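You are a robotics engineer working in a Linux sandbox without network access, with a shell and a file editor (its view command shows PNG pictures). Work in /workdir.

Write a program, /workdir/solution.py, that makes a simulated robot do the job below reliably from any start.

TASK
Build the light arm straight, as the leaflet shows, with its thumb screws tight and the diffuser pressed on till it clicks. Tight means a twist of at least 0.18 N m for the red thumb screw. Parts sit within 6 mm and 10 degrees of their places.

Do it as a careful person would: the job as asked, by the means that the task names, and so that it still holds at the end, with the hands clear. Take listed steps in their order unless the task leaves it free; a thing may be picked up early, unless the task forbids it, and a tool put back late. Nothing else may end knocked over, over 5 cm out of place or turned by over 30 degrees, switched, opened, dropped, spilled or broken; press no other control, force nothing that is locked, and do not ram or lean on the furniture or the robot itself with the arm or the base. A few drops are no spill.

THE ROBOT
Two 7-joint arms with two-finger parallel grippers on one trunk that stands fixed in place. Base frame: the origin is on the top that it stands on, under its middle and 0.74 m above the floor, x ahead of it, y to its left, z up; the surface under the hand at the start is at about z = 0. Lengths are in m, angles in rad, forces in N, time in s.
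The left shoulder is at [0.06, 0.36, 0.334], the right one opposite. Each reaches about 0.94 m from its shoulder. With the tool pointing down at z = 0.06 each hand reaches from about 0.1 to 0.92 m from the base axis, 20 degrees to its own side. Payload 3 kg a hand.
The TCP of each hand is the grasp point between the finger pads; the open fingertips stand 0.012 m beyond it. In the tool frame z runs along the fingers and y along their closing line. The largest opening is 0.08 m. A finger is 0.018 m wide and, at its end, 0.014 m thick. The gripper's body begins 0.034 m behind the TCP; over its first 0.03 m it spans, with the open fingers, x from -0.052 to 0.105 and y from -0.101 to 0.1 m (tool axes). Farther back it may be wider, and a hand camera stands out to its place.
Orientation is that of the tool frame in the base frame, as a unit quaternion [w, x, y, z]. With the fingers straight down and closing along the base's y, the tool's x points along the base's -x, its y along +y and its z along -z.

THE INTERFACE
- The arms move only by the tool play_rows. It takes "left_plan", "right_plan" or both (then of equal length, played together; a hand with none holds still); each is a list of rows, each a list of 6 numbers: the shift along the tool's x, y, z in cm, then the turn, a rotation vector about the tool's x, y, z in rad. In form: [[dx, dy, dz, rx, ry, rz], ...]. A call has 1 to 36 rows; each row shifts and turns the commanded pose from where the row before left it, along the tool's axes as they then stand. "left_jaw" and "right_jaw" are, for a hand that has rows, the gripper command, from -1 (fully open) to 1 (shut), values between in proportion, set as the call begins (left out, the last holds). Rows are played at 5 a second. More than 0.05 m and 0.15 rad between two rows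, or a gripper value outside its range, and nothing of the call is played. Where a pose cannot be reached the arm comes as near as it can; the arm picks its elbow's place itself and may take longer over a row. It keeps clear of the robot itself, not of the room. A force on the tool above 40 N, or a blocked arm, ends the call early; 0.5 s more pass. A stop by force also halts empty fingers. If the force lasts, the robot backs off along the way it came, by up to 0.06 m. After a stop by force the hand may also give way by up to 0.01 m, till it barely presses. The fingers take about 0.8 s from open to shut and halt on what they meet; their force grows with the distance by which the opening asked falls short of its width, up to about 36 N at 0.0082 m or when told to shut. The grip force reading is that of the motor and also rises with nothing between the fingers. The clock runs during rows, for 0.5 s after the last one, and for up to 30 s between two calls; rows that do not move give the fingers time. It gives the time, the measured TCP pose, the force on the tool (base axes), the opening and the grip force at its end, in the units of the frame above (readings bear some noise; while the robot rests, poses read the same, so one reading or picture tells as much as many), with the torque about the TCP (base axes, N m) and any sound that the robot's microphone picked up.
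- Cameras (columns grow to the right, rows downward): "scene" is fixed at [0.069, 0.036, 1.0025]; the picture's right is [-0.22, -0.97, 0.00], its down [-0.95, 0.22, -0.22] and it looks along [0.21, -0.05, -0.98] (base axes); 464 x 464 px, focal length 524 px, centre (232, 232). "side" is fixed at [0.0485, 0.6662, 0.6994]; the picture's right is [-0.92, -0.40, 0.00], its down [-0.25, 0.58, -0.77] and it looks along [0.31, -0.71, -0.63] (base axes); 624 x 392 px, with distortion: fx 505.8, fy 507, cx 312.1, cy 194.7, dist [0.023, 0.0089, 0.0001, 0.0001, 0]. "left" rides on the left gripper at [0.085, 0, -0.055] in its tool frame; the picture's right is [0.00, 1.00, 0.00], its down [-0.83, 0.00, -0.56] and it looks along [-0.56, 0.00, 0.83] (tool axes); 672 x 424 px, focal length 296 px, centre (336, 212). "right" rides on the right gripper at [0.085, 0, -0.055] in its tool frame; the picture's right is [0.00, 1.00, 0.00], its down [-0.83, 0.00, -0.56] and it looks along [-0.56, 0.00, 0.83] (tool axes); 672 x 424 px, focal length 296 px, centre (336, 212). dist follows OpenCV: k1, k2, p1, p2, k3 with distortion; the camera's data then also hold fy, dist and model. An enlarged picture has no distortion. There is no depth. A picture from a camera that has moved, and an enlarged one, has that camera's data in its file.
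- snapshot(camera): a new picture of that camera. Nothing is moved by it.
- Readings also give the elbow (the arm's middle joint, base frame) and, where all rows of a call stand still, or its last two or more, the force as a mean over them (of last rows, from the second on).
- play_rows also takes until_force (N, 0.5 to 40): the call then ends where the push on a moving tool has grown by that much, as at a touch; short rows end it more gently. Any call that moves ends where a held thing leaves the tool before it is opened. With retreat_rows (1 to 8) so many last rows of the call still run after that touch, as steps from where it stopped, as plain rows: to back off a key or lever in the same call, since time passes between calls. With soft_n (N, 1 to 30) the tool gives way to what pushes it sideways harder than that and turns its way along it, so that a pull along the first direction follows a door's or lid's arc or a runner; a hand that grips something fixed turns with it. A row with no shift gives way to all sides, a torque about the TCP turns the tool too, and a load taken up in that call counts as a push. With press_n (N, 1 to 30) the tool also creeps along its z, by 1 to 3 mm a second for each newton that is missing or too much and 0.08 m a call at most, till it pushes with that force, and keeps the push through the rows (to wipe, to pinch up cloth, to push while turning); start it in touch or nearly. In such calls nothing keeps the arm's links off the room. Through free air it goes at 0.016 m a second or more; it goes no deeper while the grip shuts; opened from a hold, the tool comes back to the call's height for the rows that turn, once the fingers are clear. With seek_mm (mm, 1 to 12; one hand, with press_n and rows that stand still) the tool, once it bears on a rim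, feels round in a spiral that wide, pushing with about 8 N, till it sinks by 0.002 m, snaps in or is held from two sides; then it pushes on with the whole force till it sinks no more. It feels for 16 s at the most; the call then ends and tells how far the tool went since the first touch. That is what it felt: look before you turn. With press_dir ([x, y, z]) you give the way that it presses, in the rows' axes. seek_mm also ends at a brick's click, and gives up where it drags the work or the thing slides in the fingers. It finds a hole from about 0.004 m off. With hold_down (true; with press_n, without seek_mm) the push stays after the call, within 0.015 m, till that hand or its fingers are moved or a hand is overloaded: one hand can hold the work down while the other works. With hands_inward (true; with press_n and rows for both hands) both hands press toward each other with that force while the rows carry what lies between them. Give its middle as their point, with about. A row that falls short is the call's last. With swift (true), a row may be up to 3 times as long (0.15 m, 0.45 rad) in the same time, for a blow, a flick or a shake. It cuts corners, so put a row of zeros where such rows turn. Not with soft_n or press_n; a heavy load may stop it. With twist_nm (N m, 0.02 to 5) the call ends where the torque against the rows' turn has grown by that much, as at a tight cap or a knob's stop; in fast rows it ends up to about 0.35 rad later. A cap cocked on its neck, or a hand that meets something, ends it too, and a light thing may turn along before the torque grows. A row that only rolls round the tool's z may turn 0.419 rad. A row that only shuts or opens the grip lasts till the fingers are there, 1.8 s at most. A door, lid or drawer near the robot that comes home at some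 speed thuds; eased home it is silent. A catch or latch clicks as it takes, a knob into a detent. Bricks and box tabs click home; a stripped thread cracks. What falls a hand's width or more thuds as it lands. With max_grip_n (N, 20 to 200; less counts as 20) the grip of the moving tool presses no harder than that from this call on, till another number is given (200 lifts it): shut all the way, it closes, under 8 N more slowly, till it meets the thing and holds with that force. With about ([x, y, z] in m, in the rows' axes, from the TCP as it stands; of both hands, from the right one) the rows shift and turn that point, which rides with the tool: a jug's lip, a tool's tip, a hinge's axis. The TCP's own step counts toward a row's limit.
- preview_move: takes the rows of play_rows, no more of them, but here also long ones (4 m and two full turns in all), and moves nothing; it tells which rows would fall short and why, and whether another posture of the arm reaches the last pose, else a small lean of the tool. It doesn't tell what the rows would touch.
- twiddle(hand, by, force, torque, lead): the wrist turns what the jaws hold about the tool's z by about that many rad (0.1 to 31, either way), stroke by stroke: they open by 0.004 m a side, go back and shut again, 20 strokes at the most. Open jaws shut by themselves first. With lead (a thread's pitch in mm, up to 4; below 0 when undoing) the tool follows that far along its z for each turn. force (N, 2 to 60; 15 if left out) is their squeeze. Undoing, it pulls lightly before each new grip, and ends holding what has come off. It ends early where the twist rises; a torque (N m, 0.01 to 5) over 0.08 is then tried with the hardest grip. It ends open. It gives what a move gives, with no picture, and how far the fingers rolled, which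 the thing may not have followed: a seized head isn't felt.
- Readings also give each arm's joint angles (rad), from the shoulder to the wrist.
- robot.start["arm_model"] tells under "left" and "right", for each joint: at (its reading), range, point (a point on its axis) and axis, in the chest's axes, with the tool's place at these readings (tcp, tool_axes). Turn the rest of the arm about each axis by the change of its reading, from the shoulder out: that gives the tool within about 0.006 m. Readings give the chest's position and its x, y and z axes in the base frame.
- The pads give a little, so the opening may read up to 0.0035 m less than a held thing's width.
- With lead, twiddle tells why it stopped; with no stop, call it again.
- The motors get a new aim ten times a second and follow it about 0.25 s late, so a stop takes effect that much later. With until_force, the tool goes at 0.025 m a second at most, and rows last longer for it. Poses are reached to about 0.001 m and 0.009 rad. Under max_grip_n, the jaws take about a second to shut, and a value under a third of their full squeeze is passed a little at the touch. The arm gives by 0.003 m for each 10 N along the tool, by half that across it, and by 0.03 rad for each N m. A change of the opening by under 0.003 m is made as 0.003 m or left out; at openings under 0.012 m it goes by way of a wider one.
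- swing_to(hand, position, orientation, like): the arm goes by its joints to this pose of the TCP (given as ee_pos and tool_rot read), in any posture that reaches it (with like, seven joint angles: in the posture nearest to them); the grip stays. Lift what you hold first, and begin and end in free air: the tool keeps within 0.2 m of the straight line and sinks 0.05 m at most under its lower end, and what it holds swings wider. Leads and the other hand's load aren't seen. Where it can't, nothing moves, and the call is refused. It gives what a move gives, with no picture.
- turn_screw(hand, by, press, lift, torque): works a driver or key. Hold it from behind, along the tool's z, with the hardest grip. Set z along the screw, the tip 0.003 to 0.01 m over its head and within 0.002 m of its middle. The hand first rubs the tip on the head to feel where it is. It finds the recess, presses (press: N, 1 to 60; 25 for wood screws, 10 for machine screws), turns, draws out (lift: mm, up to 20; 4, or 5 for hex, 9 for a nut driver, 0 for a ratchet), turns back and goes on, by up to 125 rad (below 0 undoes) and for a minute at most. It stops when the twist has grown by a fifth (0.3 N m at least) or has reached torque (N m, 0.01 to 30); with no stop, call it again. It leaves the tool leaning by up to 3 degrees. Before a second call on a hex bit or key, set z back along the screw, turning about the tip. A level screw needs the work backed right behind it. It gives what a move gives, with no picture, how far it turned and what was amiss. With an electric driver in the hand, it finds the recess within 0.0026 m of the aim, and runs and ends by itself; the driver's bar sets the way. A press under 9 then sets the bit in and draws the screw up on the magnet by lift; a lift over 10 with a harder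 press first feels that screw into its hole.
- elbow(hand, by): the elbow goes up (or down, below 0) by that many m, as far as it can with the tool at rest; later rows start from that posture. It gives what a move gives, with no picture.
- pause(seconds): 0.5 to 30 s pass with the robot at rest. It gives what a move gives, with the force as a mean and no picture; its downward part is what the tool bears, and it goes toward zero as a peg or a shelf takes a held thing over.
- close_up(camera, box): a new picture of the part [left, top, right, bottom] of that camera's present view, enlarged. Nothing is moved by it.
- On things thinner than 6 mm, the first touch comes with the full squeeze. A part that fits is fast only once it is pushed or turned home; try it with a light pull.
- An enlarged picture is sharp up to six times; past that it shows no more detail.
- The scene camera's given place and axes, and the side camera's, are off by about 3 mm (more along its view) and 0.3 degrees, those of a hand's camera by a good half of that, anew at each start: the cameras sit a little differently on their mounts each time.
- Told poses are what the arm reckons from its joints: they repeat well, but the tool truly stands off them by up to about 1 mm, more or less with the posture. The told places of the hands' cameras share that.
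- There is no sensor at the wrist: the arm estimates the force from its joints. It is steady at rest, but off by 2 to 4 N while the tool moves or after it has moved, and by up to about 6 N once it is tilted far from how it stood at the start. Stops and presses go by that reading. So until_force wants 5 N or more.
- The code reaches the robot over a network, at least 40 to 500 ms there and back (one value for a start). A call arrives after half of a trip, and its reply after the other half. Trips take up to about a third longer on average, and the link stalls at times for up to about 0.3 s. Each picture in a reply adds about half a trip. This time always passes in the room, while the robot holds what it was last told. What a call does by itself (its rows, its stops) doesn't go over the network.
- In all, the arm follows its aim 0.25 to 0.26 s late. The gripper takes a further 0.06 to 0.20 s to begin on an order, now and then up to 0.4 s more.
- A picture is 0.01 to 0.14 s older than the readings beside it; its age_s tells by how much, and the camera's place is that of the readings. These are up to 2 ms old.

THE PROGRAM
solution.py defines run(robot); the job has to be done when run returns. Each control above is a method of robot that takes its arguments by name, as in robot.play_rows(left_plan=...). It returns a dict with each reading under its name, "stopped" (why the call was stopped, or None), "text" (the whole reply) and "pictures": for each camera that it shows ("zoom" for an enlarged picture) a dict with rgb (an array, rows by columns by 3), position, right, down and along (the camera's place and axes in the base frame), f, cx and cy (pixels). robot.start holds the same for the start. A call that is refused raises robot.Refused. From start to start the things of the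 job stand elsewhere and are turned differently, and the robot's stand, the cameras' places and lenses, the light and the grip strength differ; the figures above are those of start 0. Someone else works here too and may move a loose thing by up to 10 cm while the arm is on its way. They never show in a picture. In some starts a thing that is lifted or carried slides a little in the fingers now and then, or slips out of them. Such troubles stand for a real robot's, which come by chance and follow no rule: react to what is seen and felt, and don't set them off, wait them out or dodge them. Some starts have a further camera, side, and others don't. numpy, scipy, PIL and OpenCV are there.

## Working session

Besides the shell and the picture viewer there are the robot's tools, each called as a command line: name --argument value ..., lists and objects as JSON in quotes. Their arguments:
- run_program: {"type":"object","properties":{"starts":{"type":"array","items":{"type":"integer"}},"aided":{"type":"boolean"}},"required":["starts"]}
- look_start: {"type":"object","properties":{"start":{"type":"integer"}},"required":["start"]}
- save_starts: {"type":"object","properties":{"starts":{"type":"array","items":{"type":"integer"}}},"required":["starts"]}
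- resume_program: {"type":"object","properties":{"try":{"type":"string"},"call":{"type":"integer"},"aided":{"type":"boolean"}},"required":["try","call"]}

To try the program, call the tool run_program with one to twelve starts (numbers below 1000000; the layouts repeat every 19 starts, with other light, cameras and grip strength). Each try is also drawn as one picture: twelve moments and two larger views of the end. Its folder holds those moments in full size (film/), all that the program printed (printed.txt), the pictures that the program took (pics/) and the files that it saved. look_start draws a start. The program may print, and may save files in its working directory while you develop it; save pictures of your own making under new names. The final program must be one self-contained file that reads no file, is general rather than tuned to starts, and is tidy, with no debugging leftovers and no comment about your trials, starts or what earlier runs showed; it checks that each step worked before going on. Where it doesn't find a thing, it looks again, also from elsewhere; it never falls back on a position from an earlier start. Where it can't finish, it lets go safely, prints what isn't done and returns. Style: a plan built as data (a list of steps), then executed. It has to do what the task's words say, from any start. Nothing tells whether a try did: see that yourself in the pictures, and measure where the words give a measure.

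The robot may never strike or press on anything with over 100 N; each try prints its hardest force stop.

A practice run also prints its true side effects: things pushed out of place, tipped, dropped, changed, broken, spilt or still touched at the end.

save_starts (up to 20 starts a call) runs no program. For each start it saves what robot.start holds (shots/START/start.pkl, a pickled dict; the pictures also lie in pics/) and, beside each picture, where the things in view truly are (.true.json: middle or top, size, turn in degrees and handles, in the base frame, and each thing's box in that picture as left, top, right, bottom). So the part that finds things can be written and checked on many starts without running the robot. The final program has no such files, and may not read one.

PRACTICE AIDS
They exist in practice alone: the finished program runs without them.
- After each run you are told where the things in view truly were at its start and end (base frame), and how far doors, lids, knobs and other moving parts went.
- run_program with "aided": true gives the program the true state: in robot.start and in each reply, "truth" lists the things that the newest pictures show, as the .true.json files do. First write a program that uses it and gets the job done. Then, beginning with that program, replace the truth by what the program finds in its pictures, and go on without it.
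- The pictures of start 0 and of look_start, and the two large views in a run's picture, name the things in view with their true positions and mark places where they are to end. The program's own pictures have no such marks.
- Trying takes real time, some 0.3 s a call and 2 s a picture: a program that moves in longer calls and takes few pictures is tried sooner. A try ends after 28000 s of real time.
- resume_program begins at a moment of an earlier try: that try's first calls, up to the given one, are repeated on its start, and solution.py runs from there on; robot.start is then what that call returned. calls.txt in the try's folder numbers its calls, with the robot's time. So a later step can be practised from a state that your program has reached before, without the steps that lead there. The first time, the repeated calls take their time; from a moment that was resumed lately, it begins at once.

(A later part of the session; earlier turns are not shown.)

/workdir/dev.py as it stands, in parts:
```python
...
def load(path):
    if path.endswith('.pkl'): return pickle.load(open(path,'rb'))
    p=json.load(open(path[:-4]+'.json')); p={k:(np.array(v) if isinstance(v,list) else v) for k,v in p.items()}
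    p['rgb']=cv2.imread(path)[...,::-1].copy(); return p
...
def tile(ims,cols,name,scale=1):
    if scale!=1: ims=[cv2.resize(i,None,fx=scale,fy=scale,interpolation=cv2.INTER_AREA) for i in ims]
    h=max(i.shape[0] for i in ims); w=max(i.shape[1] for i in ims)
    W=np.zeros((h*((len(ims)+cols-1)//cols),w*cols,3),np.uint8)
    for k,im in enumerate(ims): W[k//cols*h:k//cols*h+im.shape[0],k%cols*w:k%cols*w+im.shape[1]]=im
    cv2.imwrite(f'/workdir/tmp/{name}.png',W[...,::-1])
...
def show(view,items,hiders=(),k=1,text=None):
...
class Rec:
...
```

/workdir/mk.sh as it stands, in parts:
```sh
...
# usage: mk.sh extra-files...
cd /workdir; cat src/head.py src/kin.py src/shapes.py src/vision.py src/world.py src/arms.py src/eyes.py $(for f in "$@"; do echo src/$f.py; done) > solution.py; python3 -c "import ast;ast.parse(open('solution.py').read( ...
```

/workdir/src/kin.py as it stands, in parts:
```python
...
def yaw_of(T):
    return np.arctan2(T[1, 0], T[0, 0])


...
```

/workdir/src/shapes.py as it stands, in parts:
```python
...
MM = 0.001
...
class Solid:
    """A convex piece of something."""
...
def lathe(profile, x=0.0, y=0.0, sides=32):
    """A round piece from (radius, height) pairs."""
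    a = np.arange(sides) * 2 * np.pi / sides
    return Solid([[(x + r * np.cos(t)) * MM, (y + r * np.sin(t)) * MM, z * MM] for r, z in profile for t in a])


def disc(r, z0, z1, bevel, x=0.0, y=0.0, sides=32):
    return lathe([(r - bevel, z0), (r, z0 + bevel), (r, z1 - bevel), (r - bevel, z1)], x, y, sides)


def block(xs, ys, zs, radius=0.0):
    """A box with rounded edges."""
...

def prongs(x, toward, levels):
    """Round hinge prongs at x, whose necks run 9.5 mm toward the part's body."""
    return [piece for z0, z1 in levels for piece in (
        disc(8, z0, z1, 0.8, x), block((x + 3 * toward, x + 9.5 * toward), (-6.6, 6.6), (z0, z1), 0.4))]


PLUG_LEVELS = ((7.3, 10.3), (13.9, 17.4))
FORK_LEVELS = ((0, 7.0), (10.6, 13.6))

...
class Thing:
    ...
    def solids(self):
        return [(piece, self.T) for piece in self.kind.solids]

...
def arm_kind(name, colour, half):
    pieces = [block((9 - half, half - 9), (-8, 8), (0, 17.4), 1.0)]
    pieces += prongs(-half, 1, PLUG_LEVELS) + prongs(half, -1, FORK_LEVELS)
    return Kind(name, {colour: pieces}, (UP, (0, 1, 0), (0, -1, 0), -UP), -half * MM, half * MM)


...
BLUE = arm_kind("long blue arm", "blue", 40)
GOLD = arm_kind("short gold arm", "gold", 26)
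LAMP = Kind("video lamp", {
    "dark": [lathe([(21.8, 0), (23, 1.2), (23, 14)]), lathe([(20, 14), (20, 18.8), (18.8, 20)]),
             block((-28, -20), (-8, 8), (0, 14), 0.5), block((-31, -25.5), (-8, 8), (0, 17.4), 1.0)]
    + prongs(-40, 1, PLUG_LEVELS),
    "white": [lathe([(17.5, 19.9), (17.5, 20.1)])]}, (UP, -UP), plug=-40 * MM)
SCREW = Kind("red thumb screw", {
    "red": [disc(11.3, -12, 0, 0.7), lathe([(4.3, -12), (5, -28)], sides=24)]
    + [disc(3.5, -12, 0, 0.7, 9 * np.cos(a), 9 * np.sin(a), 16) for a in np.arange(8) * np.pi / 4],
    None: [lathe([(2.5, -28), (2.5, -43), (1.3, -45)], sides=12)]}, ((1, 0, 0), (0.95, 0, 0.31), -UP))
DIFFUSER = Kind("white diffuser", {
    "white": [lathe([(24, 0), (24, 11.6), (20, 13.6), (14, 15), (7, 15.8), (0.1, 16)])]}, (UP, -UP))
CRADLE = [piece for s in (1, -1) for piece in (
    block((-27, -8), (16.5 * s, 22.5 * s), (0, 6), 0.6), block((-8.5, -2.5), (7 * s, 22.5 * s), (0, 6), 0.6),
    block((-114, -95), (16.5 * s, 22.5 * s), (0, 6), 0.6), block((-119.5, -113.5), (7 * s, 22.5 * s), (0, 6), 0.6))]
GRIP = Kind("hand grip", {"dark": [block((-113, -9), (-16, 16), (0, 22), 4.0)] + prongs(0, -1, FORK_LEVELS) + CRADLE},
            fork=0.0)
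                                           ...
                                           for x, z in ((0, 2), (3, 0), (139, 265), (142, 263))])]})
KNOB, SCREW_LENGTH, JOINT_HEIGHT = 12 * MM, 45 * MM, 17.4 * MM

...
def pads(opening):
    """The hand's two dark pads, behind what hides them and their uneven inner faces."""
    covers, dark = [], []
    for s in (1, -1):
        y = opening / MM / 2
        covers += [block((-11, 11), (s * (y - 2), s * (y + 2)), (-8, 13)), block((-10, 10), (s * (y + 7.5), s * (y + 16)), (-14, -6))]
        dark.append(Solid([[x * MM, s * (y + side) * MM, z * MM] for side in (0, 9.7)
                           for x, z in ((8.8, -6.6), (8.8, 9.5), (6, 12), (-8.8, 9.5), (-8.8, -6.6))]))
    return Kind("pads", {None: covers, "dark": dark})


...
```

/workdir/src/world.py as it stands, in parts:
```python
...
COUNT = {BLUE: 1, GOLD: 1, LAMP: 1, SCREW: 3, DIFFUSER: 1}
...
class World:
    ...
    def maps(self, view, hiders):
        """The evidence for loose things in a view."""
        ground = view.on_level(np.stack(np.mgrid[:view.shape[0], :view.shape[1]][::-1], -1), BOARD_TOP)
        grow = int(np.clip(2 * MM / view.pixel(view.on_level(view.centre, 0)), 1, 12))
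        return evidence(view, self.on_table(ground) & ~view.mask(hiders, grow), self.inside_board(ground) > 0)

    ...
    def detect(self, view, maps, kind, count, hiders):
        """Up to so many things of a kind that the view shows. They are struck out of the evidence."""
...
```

```bash
cd /workdir && cat bundle.py; ls runs; ls runs/011_start0 | head -60; cat shots/0/pics/000_scene.true.json 2>/dev/null | head -80; ls shots/0 shots/0/pics
```

```text
exec(open('dev.py').read())
N=frame([0.085,0,-0.055],[-0.5625,0,0.8268],[0,1,0])
D=dict(pR=8,nE=3,aW=7.75,aH=17.4,aB=1.0,aE=9,nW=6.6,pl=7.3,fh=13.6,ch=0.8,
       g0=-113,gW=16,gH=22,gR=4,cW=22.5,cH=6,c0=-2.5,c1=-27,c2=-95,c3=-119.5,cI=7,
       lR=23,lB=1.2,lH=14,bR=20,bH=20,bB=1.2,wR=17.5,wH=20,lN=-25.5,
       sR=11.83,sL=0.67,sC=-12,sB=0.7,n0=4.3,n1=5,sN=-28,
       dH=11.6,d1=13.6,d2=15,d3=15.8,
       pT=9.5,pB=-6.6,pO=9.7,pO2=9.7)
def mk(name,d,opening=0):
    def pr(x,toward,levels): return [p for z0,z1 in levels for p in (disc(d['pR'],z0,z1,d['ch'],x),block((x+d['nE']*toward,x+9.5*toward),(-d['nW'],d['nW']),(z0,z1),0.4))]
    PL=((d['pl'],10.3),(13.9,d['aH'])); FL=((0,7.0),(10.6,d['fh']))
    if name in('blue','gold'):
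        h=40 if name=='blue' else 26
        return Kind(name,{name:[block((d['aE']-h,h-d['aE']),(-d['aW'],d['aW']),(0,d['aH']),d['aB'])]+pr(-h,1,PL)+pr(h,-1,FL)})
    if name=='grip':
        C=[p for s in (1,-1) for p in (block((d['c1'],-8),(16.5*s,d['cW']*s),(0,d['cH']),0.6),block((-8.5,d['c0']),(d['cI']*s,d['cW']*s),(0,d['cH']),0.6),block((-114,d['c2']),(16.5*s,d['cW']*s),(0,d['cH']),0.6),block((d['c3'],-113.5),(d['cI']*s,d['cW']*s),(0,d['cH']),0.6))]
        return Kind(name,{'dark':[block((d['g0'],-9),(-d['gW'],d['gW']),(0,d['gH']),d['gR'])]+pr(0,-1,FL)+C})
    if name=='lamp':
        return Kind(name,{'dark':[lathe([(d['lR']-d['lB'],0),(d['lR'],d['lB']),(d['lR'],d['lH'])]),lathe([(d['bR'],14),(d['bR'],d['bH']-d['bB']),(d['bR']-d['bB'],d['bH'])]),block((-28,-20),(-8,8),(0,14),0.5),block((-31,d['lN']),(-8,8),(0,d['aH']),1.0)]+pr(-40,1,PL),'white':[lathe([(d['wR'],d['wH']-0.1),(d['wR'],d['wH']+0.1)])]})
    if name=='screw':
        return Kind(name,{'red':[lathe([(d['n0'],d['sC']),(d['n1'],d['sN'])],sides=24)]+[Solid([[(d['sR']+d['sL']*np.cos(8*a)-b)*np.cos(a)*s*MM,(d['sR']+d['sL']*np.cos(8*a)-b)*np.sin(a)*s*MM,z*MM] for s in (1,-1) for a in k*np.pi/4+np.linspace(-1,1,7)*np.pi/8 for b,z in ((d['sB'],0),(0,-d['sB']),(0,d['sC']+d['sB']),(d['sB'],d['sC']))]) for k in range(4)]})
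    if name=='diff': return Kind(name,{'white':[lathe([(24,0),(24,d['dH']),(20,d['d1']),(14,d['d2']),(7,d['d3']),(0.1,16)])]})
    if name=='pads':
        y=opening/MM/2; covers=[];dark=[]
        for s in (1,-1):
            covers+=[block((-11,11),(s*(y-2),s*(y+2)),(-8,13)),block((-10,10),(s*(y+7.5),s*(y+16)),(-14,-6))]
            dark.append(Solid([[x*MM,s*(y+side)*MM,z*MM] for side in (0,d['pO'] if s>0 else d['pO2']) for x,z in ((8.8,d['pB']),(8.8,d['pT']),(6,d['pT']+2),(-8.8,9.5),(-8.8,d['pB']))]))
        return Kind(name,{None:covers,'dark':dark})
USE=dict(blue='pR aW aH aB aE nW pl fh ch',gold='pR aW aH aB aE nW pl fh ch',grip='g0 gW gH gR cW cH c0 c1 c2 c3 cI fh ch',lamp='lR lB lH bR bH bB wR wH lN aH pl ch nW',screw='sR sL sC sB n0 n1 sN',diff='dH d1 d2 d3',pads='pT pB pO pO2')
def sdist(view,pieces,T,uv):
    out=np.full(len(uv),1e9)
    for p in pieces:
        h=cv2.convexHull(view.project(apply(T,p.corners)).astype(np.float32),returnPoints=False)[:,0]; q=view.project(apply(T,p.corners[h]))
        e=np.roll(q,-1,0)-q; L=np.linalg.norm(e,axis=1); k=L>1e-6; n=e[k,::-1]*[1,-1]/L[k,None]
        out=np.minimum(out,(uv@n.T-(q[k]*n).sum(1)).max(1))
    return out
short={'long blue arm':'blue','short gold arm':'gold','video lamp':'lamp','red thumb screw':'screw','white diffuser':'diff'}
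obs=[]; mounts={}; poses={}
for s in (0,1,6,11):
    run=f'011_start{s}'; L=open(f'runs/{run}/log.txt').read().split('\n'); cur=None; 
    for l in L:
        if l.startswith('{'): cur=eval(l)
        if "'right_jaw': -0.625" in l: break
        if not l.startswith('  view'): continue
        n=int(l.split()[1]); r=Rec(run,n)
        if r.name=='scene' or n in (6,9): continue
        key=(s,r.name)
        if n<10:
            o=r.arms.opening(r.name)
            if key not in mounts:
                T,q=fit(View(r.pic,N,r.d['grey']),mk('pads',D,o),np.eye(4),reach=4*MM,tilt=(0.001,)*3); mounts[key]=inv(T)@N
            obs.append(dict(r=r,key=key,name='pads',o=o,tool=np.eye(4),pk=None,n=n)); continue
        name='grip' if cur is None else short[cur['name']]
        pk=(s,r.name,name,None if cur is None else tuple(cur['centre']))
        v=View(r.pic,r.tool@mounts[key],r.d['grey']); hid=hand_solids(r.tool,0.08)[:4]
        if pk not in poses:
            if name=='grip': T=fit(v,GRIP,r.world.built[0].T,hid,12*MM,(0.02,0.02,0.002),(0.01,0.01,0.1))[0]; T=fit(v,GRIP,T,hid,5*MM,(0.02,0.02,0.002),(0.01,0.01,0.1))[0]
            else:
                K=KINDS[cur['name']]; w=r.world; sc,T=w.identify(v,w.maps(v,hid),K,v.project(np.array(cur['centre'])),hid); print(pk,'%.2f'%sc,desc(T),cur['yaw'],cur['tilt'])
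            if name=='screw': T=max((fit(v,mk('screw',D),T@turn(z=a),hid,2*MM) for a in np.arange(4)*np.pi/16),key=lambda p:p[1])[0]
            if name=='diff': T=DIFFUSER.lying(UP,0,np.array([*cur['centre'][:2],0.008]))
            poses[pk]=T
        obs.append(dict(r=r,key=key,name=name,o=0,tool=r.tool,pk=pk,n=n))
dk=list(D); D0=dict(D); mkeys=list(mounts); pkeys=list(poses)
nd=len(dk); NP=nd+6*(len(mkeys)+len(pkeys)+len(obs)); nu=np.zeros((len(obs),6))
def step(T,c,x): return pose(c+x[:3],rot(x[3:]))@pose(-c)@T
for it in range(9):
    H=np.zeros((NP,NP)); g=np.zeros(NP); stats={}
    cache={}
    for oi,o in enumerate(obs):
        ck=(o['name'],o['o'])
        if ck not in cache: cache[ck]=(mk(o['name'],D,o['o']),{k:mk(o['name'],{**D,k:D[k]+0.05},o['o']) for k in USE[o['name']].split()})
        K,KD=cache[ck]; tool=step(o['tool'],o['tool'][:3,3],nu[oi]); v=View(o['r'].pic,tool@mounts[o['key']],o['r'].d['grey'])
        T=poses[o['pk']] if o['pk'] else np.eye(4); hid=hand_solids(tool,0.08)[:4] if o['pk'] else []
        ben=[]
        for col,pieces in K.layers.items():
            if col:
                P,nrm=outline(v,pieces,T,3); k=~(hidden(v,P,hid,1*MM)|hidden(v,P,ben,-0.2*MM)); P,nrm=P[k],nrm[k]
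                px=v.pixel(P); reach=[14,10,7,5,4,3,3,3,3][it]
                off,st=edge_offsets(v,col,v.project(P),nrm,reach); e=off*px
                d=v.local(P); way=np.column_stack([nrm,-(nrm*d[:,:2]).sum(1)/d[:,2]])@v.camera[:3,:3].T
                J=np.zeros((len(P),NP)); uv=v.project(P); s0=sdist(v,pieces,T,uv)
                for k2,K2 in KD.items(): J[:,dk.index(k2)]=-(sdist(v,K2.layers[col],T,uv)-s0)*px/0.05
                rel=np.column_stack([way,np.cross(P-tool[:3,3],way)])
                i=nd+6*mkeys.index(o['key']); J[:,i:i+3]=-rel[:,:3]@tool[:3,:3]; J[:,i+3:i+6]=-rel[:,3:]@tool[:3,:3]
                if o['pk']:
                    i=nd+6*(len(mkeys)+pkeys.index(o['pk'])); J[:,i:i+6]=np.column_stack([way,np.cross(P-T[:3,3],way)])
                    i=nd+6*(len(mkeys)+len(pkeys)+oi); J[:,i:i+6]=-rel
                sc=reach/3*px; wt=np.clip(st,0,0.6)/(1+(e/sc)**2)**2*60/len(P)/(0.08*MM)**2
                nz=np.flatnonzero(np.abs(J).sum(0)); Jn=J[:,nz]; H[np.ix_(nz,nz)]+=Jn.T@(wt[:,None]*Jn); g[nz]+=Jn.T@(wt*e)
                stats.setdefault(o['name'],[]).append(np.median(np.abs(e[st>0.15]))*1000)
            ben+=[(p,T) for p in pieces]
    pri=np.zeros(NP); off=np.zeros(NP)
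    pri[:nd]=1/0.7**2; off[:nd]=[D[k]-D0[k] for k in dk]
    for j,k in enumerate(mkeys):
        i=nd+6*j; M=mounts[k]@inv(N); pri[i:i+6]=1/np.array([0.003]*3+[0.004]*3)**2; off[i:i+6]=[*M[:3,3],*rotvec(M[:3,:3])]
    for j,k in enumerate(pkeys):
        i=nd+6*(len(mkeys)+j); T=poses[k]; flat=k[2]!='screw' and T[2,2]>0.997
        pri[i:i+6]=1/np.array([0.05,0.05,0.001 if flat and abs(T[2,3]-0.008)<0.004 else 0.05]+[0.003 if flat else 1]*2+[1])**2
        if flat: off[i+2]=T[2,3]-0.008 if abs(T[2,3]-0.008)<0.004 else 0; off[i+3:i+6]=np.cross(UP,T[:3,2])
    i=nd+6*(len(mkeys)+len(pkeys)); pri[i:]=np.tile(1/np.array([0.00015]*3+[0.001]*3)**2,len(obs)); off[i:]=nu.ravel()
    x=np.linalg.solve(H+np.diag(pri),g-pri*off)
    for j,k in enumerate(dk): D[k]+=x[j]
    for j,k in enumerate(mkeys): mounts[k]=step(mounts[k],np.zeros(3),x[nd+6*j:nd+6*j+6])
    for j,k in enumerate(pkeys): i=nd+6*(len(mkeys)+j); poses[k]=step(poses[k],poses[k][:3,3],x[i:i+6])
    nu+=x[nd+6*(len(mkeys)+len(pkeys)):].reshape(-1,6)
    print(it,{k:round(float(np.mean(v)),3) for k,v in stats.items()},'nu',np.round(nu.std(0)*1000,2),flush=True)
C=np.sqrt(np.diag(np.linalg.inv(H+np.diag(pri))))
print(' '.join('%s %.2f(%.2f)±%.2f'%(k,D[k],D0[k],C[j]) for j,k in enumerate(dk)))
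for k in mkeys: M=mounts[k]@inv(N); print(k,np.round(M[:3,3]*1000,2),np.round(rotvec(M[:3,:3])*1000,1))
for k in pkeys: print(k,desc(poses[k]))
pickle.dump((D,mounts,poses,nu),open('tmp/bundle.pkl','wb'))

ims={}
for oi,o in enumerate(obs):
    K=mk(o['name'],D,o['o']); tool=step(o['tool'],o['tool'][:3,3],nu[oi]); v=View(o['r'].pic,tool@mounts[o['key']],o['r'].d['grey']); T=poses[o['pk']] if o['pk'] else np.eye(4)
    im=o['r'].pic['rgb'].copy()
    P,n,off,st=outline_errors(v,K,T,hand_solids(tool,0.08)[:4] if o['pk'] else [],4); uv=v.project(P); e=off*v.pixel(P)*1000
    for p,nn,x in zip(uv,n,e): cv2.line(im,tuple(np.round(p*16).astype(int)),tuple(np.round((p+nn*x*50)*16).astype(int)),(0,255,0) if x>0 else (255,0,255),1,cv2.LINE_AA,4)
    ims.setdefault(o['name'],[]).append(im)
tile(ims['blue'][:3]+ims['gold'][:3]+ims['screw'][:6]+ims['diff'][:3],3,'a',0.9)
002_start1
003_start0
004_start0
005_start0
006_start8
007_start15
008_start12
008_start15
009_start0
010_start15
011_start0
011_start1
011_start11
011_start6
calls.txt
film
film.png
log.txt
pics
printed.txt
solution.py
v001.pkl
v002.pkl
v003.pkl
v004.pkl
v005.pkl
v006.pkl
v007.pkl
v008.pkl
v009.pkl
v010.pkl
v011.pkl
v012.pkl
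v013.pkl
v014.pkl
v015.pkl
v016.pkl
v017.pkl
v018.pkl
v019.pkl
v020.pkl
v021.pkl
v022.pkl
v023.pkl
v024.pkl
v025.pkl
v026.pkl
v027.pkl
{"time_s": 0.0, "things": [{"name": "long blue arm", "centre": [0.274, 0.22, 0.017], "size": [0.096, 0.016, 0.018], "yaw": -30.0, "tilt": 0, "foot_top_z": [0.008, 0.026], "box": [102, 238, 126, 286]}, {"name": "short gold arm", "centre": [0.283, -0.009, 0.017], "size": [0.068, 0.016, 0.018], "yaw": 68.0, "tilt": 0, "foot_top_z": [0.008, 0.026], "box": [213, 225, 248, 237]}, {"name": "video lamp", "centre": [0.238, 0.126, 0.018], "size": [0.071, 0.046, 0.02], "yaw": 36.0, "tilt": 0, "foot_top_z": [0.008, 0.028], "box": [149, 252, 181, 283]}, {"name": "red thumb screw", "centre": [0.42, 0.087, 0.021], "size": [0.025, 0.025, 0.045], "yaw": 48.0, "tilt": 90, "foot_top_z": [0.005, 0.037], "box": [161, 162, 178, 185]}, {"name": "red thumb screw", "centre": [0.509, -0.037, 0.013], "size": [0.025, 0.025, 0.045], "yaw": -15.0, "tilt": 90, "foot_top_z": [-0.005, 0.031], "box": [208, 117, 230, 129]}, {"name": "red thumb screw", "centre": [0.263, -0.123, 0.021], "size": [0.025, 0.025, 0.045], "yaw": -157.0, "tilt": 90, "foot_top_z": [0.003, 0.039], "box": [281, 216, 303, 235]}, {"name": "white diffuser", "centre": [0.301, -0.199, 0.016], "size": [0.048, 0.048, 0.016], "yaw": -71.0, "tilt": 0, "foot_top_z": [0.008, 0.024], "box": [310, 189, 335, 214]}, {"name": "light arm leaflet", "centre": [0.628, 0.018, 0.133], "size": [0.42, 0.193, 0.265], "yaw": -90.0, "tilt": 0, "foot_top_z": [0.0, 0.265], "box": [34, 0, 290, 141]}, {"name": "screw holder", "centre": [0.433, -0.05, 0.019], "size": [0.124, 0.036, 0.022], "yaw": -90.0, "tilt": 0, "foot_top_z": [0.008, 0.03], "box": [201, 138, 266, 171]}, {"name": "hand grip", "centre": [0.365, 0.146, 0.019], "size":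 [0.121, 0.032, 0.022], "yaw": -90.0, "tilt": 0, "foot_top_z": [0.008, 0.03], "box": [111, 195, 175, 223]}]}shots/0:
pics
start.pkl

shots/0/pics:
000_left.json
000_left.png
000_left.true.json
000_right.json
000_right.png
000_right.true.json
000_scene.json
000_scene.png
000_scene.true.json
000_side.json
000_side.png
000_side.true.json
```

View /workdir/start0/pics/000_scene.png

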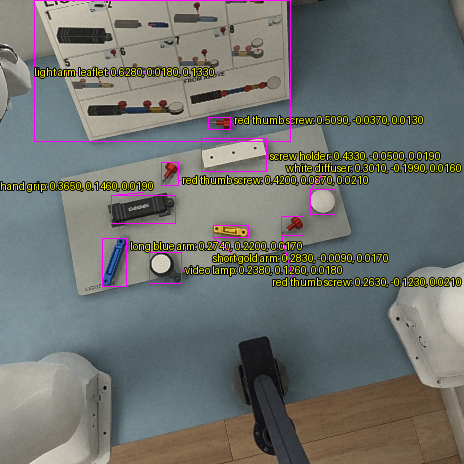

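View /workdir/start0/pics/000_side.png

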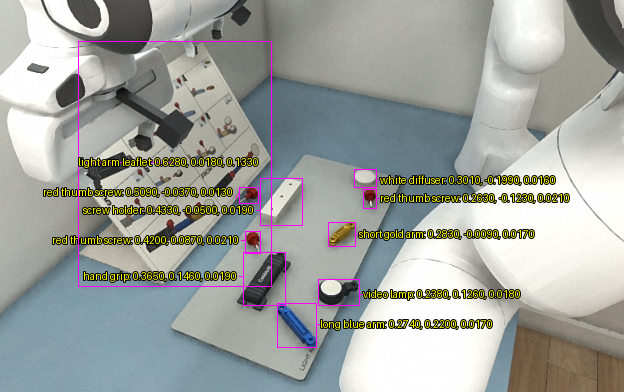

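```bash
cd /workdir && cat > tmp/lay.py <<'E'
import json,glob,numpy as np
for s in range(19):
    T={}
    for f in glob.glob(f'shots/{s}/pics/*.true.json'):
        for t in json.load(open(f))['things']: T[(t['name'],tuple(t['centre']))]=t
    g=[t for t in T.values() if t['name']=='hand grip'][0]; l=[t for t in T.values() if 'leaflet' in t['name']][0]
    print(s,'grip',g['centre'][:2],g['yaw'],'leaf',l['centre'][:2],l['yaw'])
    for t in sorted(T.values(),key=lambda t:t['name']):
        if t['name'] in('hand grip','screw holder') or 'leaflet' in t['name']: continue
        print('    %-8s'%t['name'].split()[-2 if 'arm' in t['name'] else -1],'%4d %4d %3d'%tuple(1000*np.array(t['centre'])),'yaw %4d tilt %3d'%(t['yaw'],t['tilt']),end=' |')
    print()
E
python3 tmp/lay.py | sed 's/  */ /g'
```

```text
0 grip [0.365, 0.146] -90.0 leaf [0.628, 0.018] -90.0
 blue 274 220 17 yaw -30 tilt 0 | screw 420 87 21 yaw 48 tilt 90 | screw 509 -37 13 yaw -15 tilt 90 | screw 263 -123 21 yaw -157 tilt 90 | gold 283 -9 17 yaw 68 tilt 0 | lamp 238 126 18 yaw 36 tilt 0 | diffuser 301 -199 16 yaw -71 tilt 0 |
1 grip [0.365, 0.146] -90.0 leaf [0.616, 0.059] -86.0
 arm 345 30 8 yaw -90 tilt 0 | blue 265 77 17 yaw 138 tilt 0 | screw 455 36 13 yaw 83 tilt 91 | screw 390 -49 20 yaw -22 tilt 90 | screw 447 -300 9 yaw -4 tilt 72 | gold 283 -73 17 yaw 160 tilt 0 | lamp 459 -192 18 yaw 106 tilt 0 | diffuser 345 -136 16 yaw 102 tilt 0 |
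2 grip [0.365, 0.146] -90.0 leaf [0.578, 0.018] -90.0
 arm 345 30 8 yaw -90 tilt 0 | blue 232 262 17 yaw -108 tilt 0 | screw 418 86 21 yaw -146 tilt 90 | screw 414 154 21 yaw 46 tilt 90 | screw 469 -237 13 yaw -21 tilt 58 | gold 380 -12 17 yaw -98 tilt 0 | lamp 261 -218 18 yaw -13 tilt 0 | diffuser 344 -239 16 yaw -165 tilt 0 |
3 grip [0.365, 0.196] -90.0 leaf [0.613, 0.111] -88.0
 arm 345 80 8 yaw -90 tilt 0 | blue 274 310 17 yaw -143 tilt 0 | screw 380 50 21 yaw -174 tilt 90 | screw 449 119 17 yaw -8 tilt 71 | screw 335 -139 17 yaw 97 tilt 72 | gold 333 -5 17 yaw 177 tilt 0 | lamp 224 -115 18 yaw 26 tilt 0 | diffuser 228 82 16 yaw -127 tilt 0 |
4 grip [0.365, 0.046] -90.0 leaf [0.6, -0.042] -93.0
 arm 345 -70 8 yaw -90 tilt 0 | blue 269 44 17 yaw 7 tilt 0 | screw 444 -68 21 yaw 47 tilt 90 | screw 413 48 17 yaw 107 tilt 72 | screw 455 -320 13 yaw 88 tilt 91 | gold 324 -71 17 yaw -15 tilt 0 | lamp 337 -226 18 yaw 140 tilt 0 | diffuser 241 -336 14 yaw 73 tilt 17 |
5 grip [0.365, 0.096] -90.0 leaf [0.606, -0.022] -87.0
 arm 345 -20 8 yaw -90 tilt 0 | blue 217 139 15 yaw 28 tilt 13 | screw 403 91 21 yaw -107 tilt 90 | screw 427 30 17 yaw 12 tilt 72 | screw 321 -162 21 yaw -82 tilt 90 | gold 309 -12 17 yaw 124 tilt 0 | lamp 371 -129 18 yaw -80 tilt 0 | diffuser 502 -309 8 yaw 6 tilt 0 |
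6 grip [0.365, 0.196] -90.0 leaf [0.616, 0.062] -88.0
 arm 345 80 8 yaw -90 tilt 0 | blue 283 209 17 yaw 105 tilt 0 | screw 486 22 12 yaw -153 tilt 90 | screw 404 110 17 yaw 149 tilt 72 | screw 358 -180 21 yaw 108 tilt 90 | gold 309 -13 17 yaw -66 tilt 0 | lamp 447 -159 18 yaw 136 tilt 0 | diffuser 308 -201 14 yaw -107 tilt 15 |
7 grip [0.315, 0.096] -90.0 leaf [0.546, 0.009] -87.0
 arm 295 -20 8 yaw -90 tilt 0 | blue 292 213 17 yaw -39 tilt 0 | screw 397 79 21 yaw 82 tilt 90 | screw 371 -12 21 yaw 119 tilt 90 | screw 408 -286 13 yaw 99 tilt 91 | gold 271 33 17 yaw 86 tilt 0 | lamp 172 46 18 yaw -11 tilt 0 | diffuser 304 -250 16 yaw 87 tilt 0 |
8 grip [0.365, 0.046] -90.0 leaf [0.615, -0.076] -86.0
 arm 345 -70 8 yaw -90 tilt 0 | blue 200 198 9 yaw -85 tilt 0 | screw 432 -11 17 yaw -139 tilt 72 | screw 433 -150 36 yaw -90 tilt 0 | screw 382 -330 13 yaw -1 tilt 91 | gold 334 -68 17 yaw 161 tilt 0 | lamp 200 -262 14 yaw 26 tilt 11 | diffuser 265 -345 15 yaw 6 tilt 17 |
9 grip [0.365, 0.146] -90.0 leaf [0.617, 0.04] -89.0
 arm 345 30 8 yaw -90 tilt 0 | blue 287 223 17 yaw 25 tilt 0 | screw 487 10 9 yaw 22 tilt 72 | screw 429 56 17 yaw -124 tilt 72 | screw 371 -180 21 yaw 38 tilt 90 | gold 312 -30 17 yaw 166 tilt 0 | lamp 216 66 15 yaw 62 tilt 23 | diffuser 301 -250 14 yaw -62 tilt 14 |
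10 grip [0.365, 0.146] -90.0 leaf [0.611, -0.014] -95.0
 arm 345 30 8 yaw -90 tilt 0 | blue 135 186 9 yaw 113 tilt 0 | screw 496 31 23 yaw 0 tilt 180 | screw 364 1 31 yaw -95 tilt 180 | screw 226 -117 14 yaw -125 tilt 63 | gold 300 49 17 yaw 165 tilt 0 | lamp 215 -233 15 yaw 57 tilt 20 | diffuser 380 -210 16 yaw 175 tilt 0 |
11 grip [0.315, 0.146] -90.0 leaf [0.571, 0.043] -87.0
 arm 295 30 8 yaw -90 tilt 0 | blue 194 70 17 yaw 10 tilt 0 | screw 395 151 17 yaw 83 tilt 72 | screw 459 10 9 yaw -8 tilt 72 | screw 159 -192 9 yaw -28 tilt 72 | gold 274 -40 17 yaw -76 tilt 0 | lamp 254 -270 10 yaw 8 tilt 0 | diffuser 313 -184 16 yaw -61 tilt 0 |
12 grip [0.315, 0.096] -90.0 leaf [0.565, -0.063] -90.0
 arm 295 -20 8 yaw -90 tilt 0 | blue 401 90 17 yaw 129 tilt 0 | screw 456 -26 9 yaw 10 tilt 72 | screw 445 -66 23 yaw -22 tilt 180 | screw 338 -323 23 yaw -91 tilt 180 | gold 267 1 17 yaw -22 tilt 0 | lamp 269 -296 17 yaw -89 tilt 12 | diffuser 135 -217 8 yaw -115 tilt 0 |
13 grip [0.365, 0.146] -90.0 leaf [0.603, 0.008] -90.0
 arm 345 30 8 yaw -90 tilt 0 | blue 254 131 17 yaw -25 tilt 0 | screw 418 75 21 yaw -128 tilt 90 | screw 449 128 17 yaw 7 tilt 72 | screw 517 -247 13 yaw -64 tilt 90 | gold 334 -32 17 yaw 8 tilt 0 | lamp 287 -237 18 yaw -173 tilt 0 | diffuser 383 -246 15 yaw -167 tilt 18 |
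14 grip [0.365, 0.146] -90.0 leaf [0.612, 0.084] -85.0
 arm 345 30 8 yaw -90 tilt 0 | blue 235 267 17 yaw 27 tilt 0 | screw 421 152 17 yaw 112 tilt 72 | screw 358 -23 31 yaw -126 tilt 180 | screw 458 -301 9 yaw -35 tilt 72 | gold 277 77 17 yaw 29 tilt 0 | lamp 312 -200 18 yaw -132 tilt 0 | diffuser 210 -57 13 yaw 119 tilt 12 |
15 grip [0.365, 0.196] -90.0 leaf [0.59, 0.029] -89.0
 arm 345 80 8 yaw -90 tilt 0 | blue 245 -31 17 yaw -150 tilt 0 | screw 433 44 36 yaw -90 tilt 0 | screw 408 100 21 yaw -124 tilt 90 | screw 419 -189 13 yaw -5 tilt 91 | gold 354 34 17 yaw 152 tilt 0 | lamp 357 -57 18 yaw 0 tilt 0 | diffuser 262 102 16 yaw 27 tilt 0 |
16 grip [0.315, 0.196] -90.0 leaf [0.557, 0.12] -88.0
 arm 295 80 8 yaw -90 tilt 0 | blue 212 147 17 yaw -81 tilt 0 | screw 352 137 21 yaw 91 tilt 90 | screw 432 68 13 yaw 33 tilt 90 | screw 141 -238 12 yaw -58 tilt 90 | gold 236 35 17 yaw 26 tilt 0 | lamp 234 -79 18 yaw 47 tilt 0 | diffuser 136 -66 8 yaw -50 tilt 0 |
17 grip [0.365, 0.146] -90.0 leaf [0.607, 0.057] -84.0
 arm 345 30 8 yaw -90 tilt 0 | blue 300 259 17 yaw 165 tilt 0 | screw 426 35 21 yaw -111 tilt 90 | screw 423 96 21 yaw 144 tilt 90 | screw 195 -171 13 yaw -161 tilt 90 | gold 328 13 17 yaw -70 tilt 0 | lamp 158 -255 10 yaw 87 tilt 0 | diffuser 285 -226 16 yaw -87 tilt 0 |
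18 grip [0.315, 0.196] -90.0 leaf [0.557, 0.077] -90.0
 arm 295 80 8 yaw -90 tilt 0 | blue 189 220 17 yaw 34 tilt 0 | screw 406 192 13 yaw 81 tilt 91 | screw 433 146 12 yaw -15 tilt 90 | screw 345 -248 13 yaw 47 tilt 90 | gold 288 47 17 yaw 100 tilt 0 | lamp 170 125 18 yaw -36 tilt 0 | diffuser 162 -157 13 yaw -109 tilt 13 |
```

```bash
cd /workdir && grep -h -A8 "thumb screw" runs/011_start*/log.txt | grep -E "thumb|view" | cut -c1-150 | head -40; ls runs/010_start15 runs/009_start0 runs/008_start15; ls runs/010_start15/pics | head -50
```

```text
{'name': 'red thumb screw', 'centre': [0.42, 0.087, 0.021], 'size': [0.025, 0.025, 0.045], 'yaw': 48.0, 'tilt': 90, 'foot_top_z': [0.005, 0.037]}
  view 24 left f 1193
  view 25 left f 1193
  view 26 left f 1186
{'name': 'red thumb screw', 'centre': [0.263, -0.123, 0.021], 'size': [0.025, 0.025, 0.045], 'yaw': -157.0, 'tilt': 90, 'foot_top_z': [0.003, 0.039]}
  view 27 right f 1186
{'name': 'red thumb screw', 'centre': [0.39, -0.049, 0.02], 'size': [0.025, 0.025, 0.045], 'yaw': -22.0, 'tilt': 90, 'foot_top_z': [0.006, 0.035]}
  view 24 right f 1186
  view 25 right f 1186
  view 26 right f 1186
{'name': 'red thumb screw', 'centre': [0.395, 0.151, 0.017], 'size': [0.025, 0.025, 0.045], 'yaw': 83.0, 'tilt': 72, 'foot_top_z': [-0.004, 0.037]}
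  view 22 left f 1220
  view 23 left f 1207
  view 24 left f 1207
{'name': 'red thumb screw', 'centre': [0.159, -0.192, 0.009], 'size': [0.025, 0.025, 0.045], 'yaw': -28.0, 'tilt': 72, 'foot_top_z': [-0.013, 0.031]}
{'name': 'red thumb screw', 'centre': [0.404, 0.11, 0.017], 'size': [0.025, 0.025, 0.045], 'yaw': 149.0, 'tilt': 72, 'foot_top_z': [-0.004, 0.038]}
  view 24 left f 1215
  view 25 left f 1215
  view 26 left f 1207
{'name': 'red thumb screw', 'centre': [0.358, -0.18, 0.021], 'size': [0.025, 0.025, 0.045], 'yaw': 108.0, 'tilt': 90, 'foot_top_z': [0.004, 0.038]}
  view 27 right f 1186
  view 28 right f 1186
  view 29 right f 1186
runs/008_start15:
calls.txt
film
film.png
pics
printed.txt
room0.pkl
room0.png
room1.pkl
room1.png
room2.pkl
room2.png
room3.pkl
room3.png
room4.pkl
room4.png
solution.py

runs/009_start0:
calls.txt
film
film.png
h.pkl
h.png
hl.pkl
hl.png
hr.pkl
hr.png
hs.pkl
hs.png
pics
printed.txt
solution.py

runs/010_start15:
blue_inhand.pkl
blue_inhand.png
blue_prof.pkl
blue_prof.png
calls.txt
diff_inhand.pkl
diff_inhand.png
diff_prof.pkl
diff_prof.png
diff_under.pkl
diff_under.png
film
film.png
fing_l.pkl
fing_l.png
fing_r.pkl
fing_r.png
knob_top.pkl
knob_top.png
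lamp_inhand.pkl
lamp_inhand.png
lamp_prof.pkl
lamp_prof.png
pics
printed.txt
screw_inhand.pkl
screw_inhand.png
screw_prof.pkl
screw_prof.png
solution.py
000_left.json
000_left.png
000_right.json
000_right.png
000_scene.json
000_scene.png
000_side.json
000_side.png
003_left.json
003_left.png
004_right.json
004_right.png
007_zoom.json
007_zoom.png
019_right.json
019_right.png
023_zoom.json
023_zoom.png
042_right.json
042_right.png
046_zoom.json
046_zoom.png
060_right.json
060_right.png
064_zoom.json
064_zoom.png
079_right.json
079_right.png
083_zoom.json
083_zoom.png
086_zoom.json
086_zoom.png
```

```bash
cd /workdir && cat > tmp/a.py <<'E'
exec(open('dev.py').read())
ims=[Rec('011_start0',24).pic['rgb'],Rec('011_start0',25).pic['rgb'],Rec('011_start6',25).pic['rgb'],Rec('011_start1',25).pic['rgb']]
for n in ('screw_prof','screw_inhand','lamp_prof','diff_under'): ims.append(cv2.imread(f'runs/010_start15/{n}.png')[...,::-1])
tile(ims,3,'a',0.85)
E
python3 tmp/a.py
```

```text
(no output)
```

View /workdir/tmp/a.png

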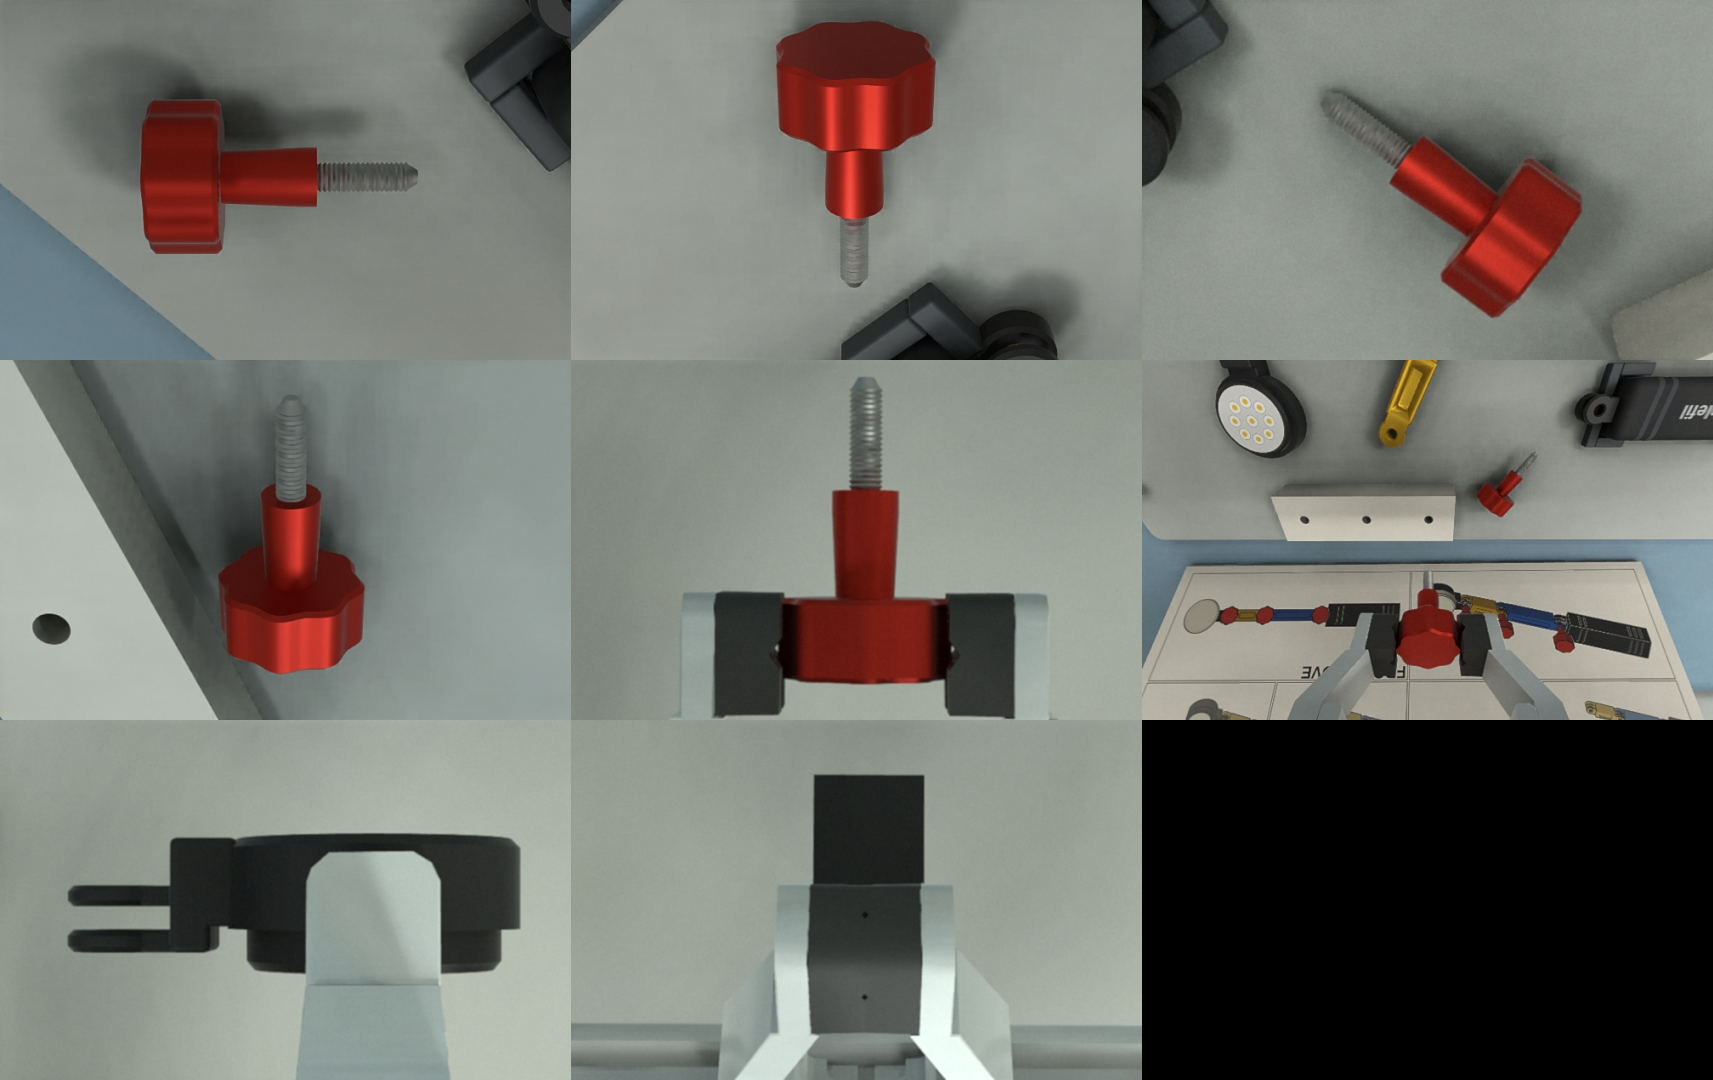

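```bash
cd /workdir && python3 - <<'E'
import re
s=open('src/shapes.py').read()
s=s.replace('''PLUG_LEVELS = ((7.3, 10.3), (13.9, 17.4))
FORK_LEVELS = ((0, 7.0), (10.6, 13.6))''','''def knob_quarter(way):
    """Two opposite lobes of a thumb screw's knob."""
    return Solid([np.array([s * r * np.cos(a), s * r * np.sin(a), z]) * MM
                  for s in (1, -1) for a in way + np.linspace(-1, 1, 7) * np.pi / 8
                  for bevel, z in ((0.7, 0), (0, -0.7), (0, -11.3), (0.7, -12))
                  for r in [11.83 + 0.67 * np.cos(8 * a) - bevel]])


PLUG_LEVELS = ((7.4, 10.3), (14.1, 17.5))
FORK_LEVELS = ((0, 7.0), (10.7, 13.9))''')
s=s.replace('''def prongs(x, toward, levels):''','''def prongs(x, toward, levels):''')
s=s.replace("block((9 - half, half - 9), (-8, 8), (0, 17.4), 1.0)","block((9 - half, half - 9), (-7.7, 7.7), (0, 17.5), 1.0)")
s=s.replace("block((-31, -25.5), (-8, 8), (0, 17.4), 1.0)","block((-31, -25.5), (-7.7, 7.7), (0, 17.5), 1.0)").replace("block((-28, -20), (-8, 8), (0, 14), 0.5)","block((-28, -20), (-7.7, 7.7), (0, 14), 0.5)")
s=s.replace('''    "red": [disc(11.3, -12, 0, 0.7), lathe([(4.3, -12), (5, -28)], sides=24)]
    + [disc(3.5, -12, 0, 0.7, 9 * np.cos(a), 9 * np.sin(a), 16) for a in np.arange(8) * np.pi / 4],''','''    "red": [knob_quarter(k * np.pi / 4) for k in range(4)] + [lathe([(4.4, -12), (5, -25), (5, -28)], sides=24)],''')
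s=s.replace("lathe([(24, 0), (24, 11.6),","lathe([(24, 0), (24, 11.2),")
s=s.replace('''    block((-27, -8), (16.5 * s, 22.5 * s), (0, 6), 0.6), block((-8.5, -2.5), (7 * s, 22.5 * s), (0, 6), 0.6),
    block((-114, -95), (16.5 * s, 22.5 * s), (0, 6), 0.6), block((-119.5, -113.5), (7 * s, 22.5 * s), (0, 6), 0.6))]''','''    block((-27, -8), (16.5 * s, 22.7 * s), (0, 7), 0.6), block((-8.5, -3.1), (6.7 * s, 22.7 * s), (0, 7), 0.6),
    block((-114, -96.6), (16.5 * s, 22.7 * s), (0, 7), 0.6), block((-120.5, -113.5), (6.7 * s, 22.7 * s), (0, 7), 0.6))]''')
s=s.replace("block((-113, -9), (-16, 16), (0, 22), 4.0)","block((-113, -9), (-16, 16), (0, 21.4), 4.0)")
s=s.replace("12 * MM, 45 * MM, 17.4 * MM","12 * MM, 45 * MM, 17.5 * MM")
s=s.replace("for side in (0, 9.7)\n                           for x, z in ((8.8, -6.6), (8.8, 9.5), (6, 12), (-8.8, 9.5), (-8.8, -6.6))","for side in (0, 9.5)\n                           for x, z in ((8.8, -5.45), (8.8, 9.67), (6, 11.7), (-8.8, 9.5), (-8.8, -5.45))")
open('src/shapes.py','w').write(s)
E
cat > tmp/a.py <<'E'
exec(open('dev.py').read())
import time
for s in (0,1,6,11):
    truth=[t for f in glob.glob(f'shots/{s}/pics/000_scene.true.json') for t in json.load(open(f))['things']]
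    ims=[]
    for n in (2,3):
        r=Rec(f'011_start{s}',n); w=r.world; v=r.view; t0=time.time()
        hid=w.solids()+r.arms.solids('scene'); maps=w.maps(v,hid); found=[]
        for K in (SCREW,BLUE,GOLD,DIFFUSER,LAMP):
            f=w.detect(v,maps,K,COUNT[K],hid); found+=f; hid=hid+[p for t in f for p in t.solids]
        print(s,n,'%.1fs'%(time.time()-t0),w.last_scores)
        for t in found:
            tr=min((x for x in truth if x['name']==t.kind.name),key=lambda x:np.linalg.norm(np.array(x['centre'])-t.middle))
            print('    ',t.kind.name,np.round((t.middle-tr['centre'])*1000,1),np.round(t.T[2,:3],2),'%.0f'%np.degrees(yaw_of(t.T)),'true',tr['yaw'],tr['tilt'])
        ims.append(show(v,[(t.kind,t.T) for t in found],k=2))
    tile(ims,2,f's{s}')
E
python3 tmp/a.py
```

```text
0 2 1.7s [('red thumb screw', 0.86), ('red thumb screw', 0.93), ('long blue arm', 0.94), ('short gold arm', 0.93), ('white diffuser', 0.04), ('video lamp', 0.89)]
     red thumb screw [ 2.2 -1.3 -3.8] [0.93 0.1  0.35] 116 true 48.0 90
     red thumb screw [-0.1  0.2 -0. ] [ 1.   -0.01 -0.02] -140 true -15.0 90
     long blue arm [ 1.2 -0.3  1.9] [-0.02  0.29 -0.96] 149 true -30.0 0
     short gold arm [ 0.7 -0.7  3.3] [ 0.11  0.21 -0.97] 71 true 68.0 0
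     video lamp [ 0.6 -1.4  0.2] [0.02 0.   1.  ] 36 true 36.0 0
0 3 0.9s [('red thumb screw', 0.85), ('red thumb screw', 0.94), ('short gold arm', 0.95), ('white diffuser', 0.97), ('video lamp', 0.09)]
     red thumb screw [ 0.8 -1.8 -4.3] [ 0.83 -0.46  0.32] 172 true -157.0 90
     red thumb screw [-0.3  0.1 -0.1] [ 1.   -0.01 -0.02] -140 true -15.0 90
     short gold arm [ 1.2 -0.5  1.7] [ 0.02 -0.22 -0.98] -111 true 68.0 0
     white diffuser [1.  0.1 5.7] [-0.19  0.18  0.97] 5 true -71.0 0
1 2 1.3s [('red thumb screw', 0.85), ('red thumb screw', 0.91), ('long blue arm', 0.81), ('short gold arm', 0.0), ('video lamp', 0.06)]
     red thumb screw [ 4.   1.1 -0. ] [1.   0.05 0.01] 95 true 83.0 91
     red thumb screw [ 3.4  1.6 -0.5] [ 0.98 -0.21  0.07] -38 true -22.0 90
     long blue arm [ 3.5  2.5 -0.1] [-0.  0. -1.] 139 true 138.0 0
1 3 1.7s [('red thumb screw', 0.95), ('red thumb screw', 0.91), ('red thumb screw', 0.92), ('long blue arm', 0.56), ('short gold arm', 0.9), ('white diffuser', 0.07), ('white diffuser', 0.99), ('video lamp', 0.91)]
     red thumb screw [ 1.9 -1.   0.2] [ 0.88 -0.32  0.35] -4 true -4.0 72
     red thumb screw [4.1 1.  0.1] [ 0.9  -0.44  0.02] -97 true 83.0 91
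     red thumb screw [ 3.4  1.7 -0.7] [ 0.97 -0.21  0.08] -40 true -22.0 90
     short gold arm [ 2.1  0.7 -0.3] [-0.  0.  1.] 160 true 160.0 0
     white diffuser [2.1 0.5 4.1] [ 0.18 -0.03  0.98] 0 true 102.0 0
     video lamp [ 3.6 -0.5  0.5] [-0.02 -0.01  1.  ] 105 true 106.0 0
6 2 1.2s [('red thumb screw', 0.87), ('red thumb screw', 0.88), ('long blue arm', 0.94), ('short gold arm', 0.91)]
     red thumb screw [-2.1 -3.7 -0.5] [ 0.92 -0.26  0.31] 158 true 149.0 72
     red thumb screw [-2.2 -5.   2.2] [ 0.89 -0.43 -0.12] 39 true -153.0 90
     long blue arm [-1.3 -2.6  2.7] [-0.05 -0.19 -0.98] -74 true 105.0 0
     short gold arm [-1.5 -3.   1.1] [-0.04  0.16 -0.99] 113 true -66.0 0
6 3 1.0s [('red thumb screw', 0.88), ('red thumb screw', 0.87), ('short gold arm', 0.91), ('white diffuser', 0.91), ('video lamp', 0.94)]
     red thumb screw [-1.4 -3.1 -2.9] [ 0.97 -0.14  0.18] -122 true 108.0 90
     red thumb screw [-1.8 -4.9  3. ] [ 0.99 -0.07 -0.12] 83 true -153.0 90
     short gold arm [-1.6 -2.8  0.9] [0.02 0.14 0.99] -66 true -66.0 0
     white diffuser [-2.9 -2.9 -0.3] [0.02 0.26 0.97] 3 true -107.0 15
     video lamp [-2.4 -3.4  0.2] [-0.01  0.    1.  ] 135 true 136.0 0
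11 2 1.6s [('red thumb screw', 0.94), ('red thumb screw', 0.92), ('long blue arm', 0.91), ('short gold arm', 0.94), ('white diffuser', 0.83), ('video lamp', 0.0), ('video lamp', 0.0), ('video lamp', 0.06)]
     red thumb screw [-1.  -7.4  0. ] [ 0.93 -0.17  0.34] 86 true -8.0 72
     red thumb screw [-0.1 -7.5 -0.3] [ 0.68 -0.66  0.31] 177 true 83.0 72
     long blue arm [ 1.3 -6.8  0.9] [0.03 0.12 0.99] 10 true 10.0 0
     short gold arm [ 1.8 -6.8  1.4] [ 0.02 -0.25  0.97] 103 true -76.0 0
     white diffuser [ 2.6 -6.6  3.1] [-0.19 -0.18  0.96] 1 true -61.0 0
11 3 1.5s [('red thumb screw', 0.91), ('red thumb screw', 0.92), ('red thumb screw', 0.92), ('long blue arm', 0.92), ('short gold arm', 0.92), ('white diffuser', 0.97), ('video lamp', 0.79)]
     red thumb screw [-0.9 -7.4  0.2] [ 0.88 -0.32  0.34] 104 true -8.0 72
     red thumb screw [ 1.2 -7.2 -0.4] [ 0.93 -0.23  0.29] -32 true -28.0 72
     red thumb screw [-0.4 -7.5 -0.6] [ 0.94 -0.02  0.33] 110 true 83.0 72
     long blue arm [ 0.  -7.2  1.9] [ 0.07 -0.11  0.99] -169 true 10.0 0
     short gold arm [ 1.6 -6.8  2. ] [ 0.01 -0.25 -0.97] -77 true -76.0 0
     white diffuser [ 1.5 -6.8  5.6] [-0.26 -0.03  0.97] -2 true -61.0 0
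     video lamp [ 1.4 -8.4  0. ] [-0. -0.  1.] 16 true 8.0 0
```

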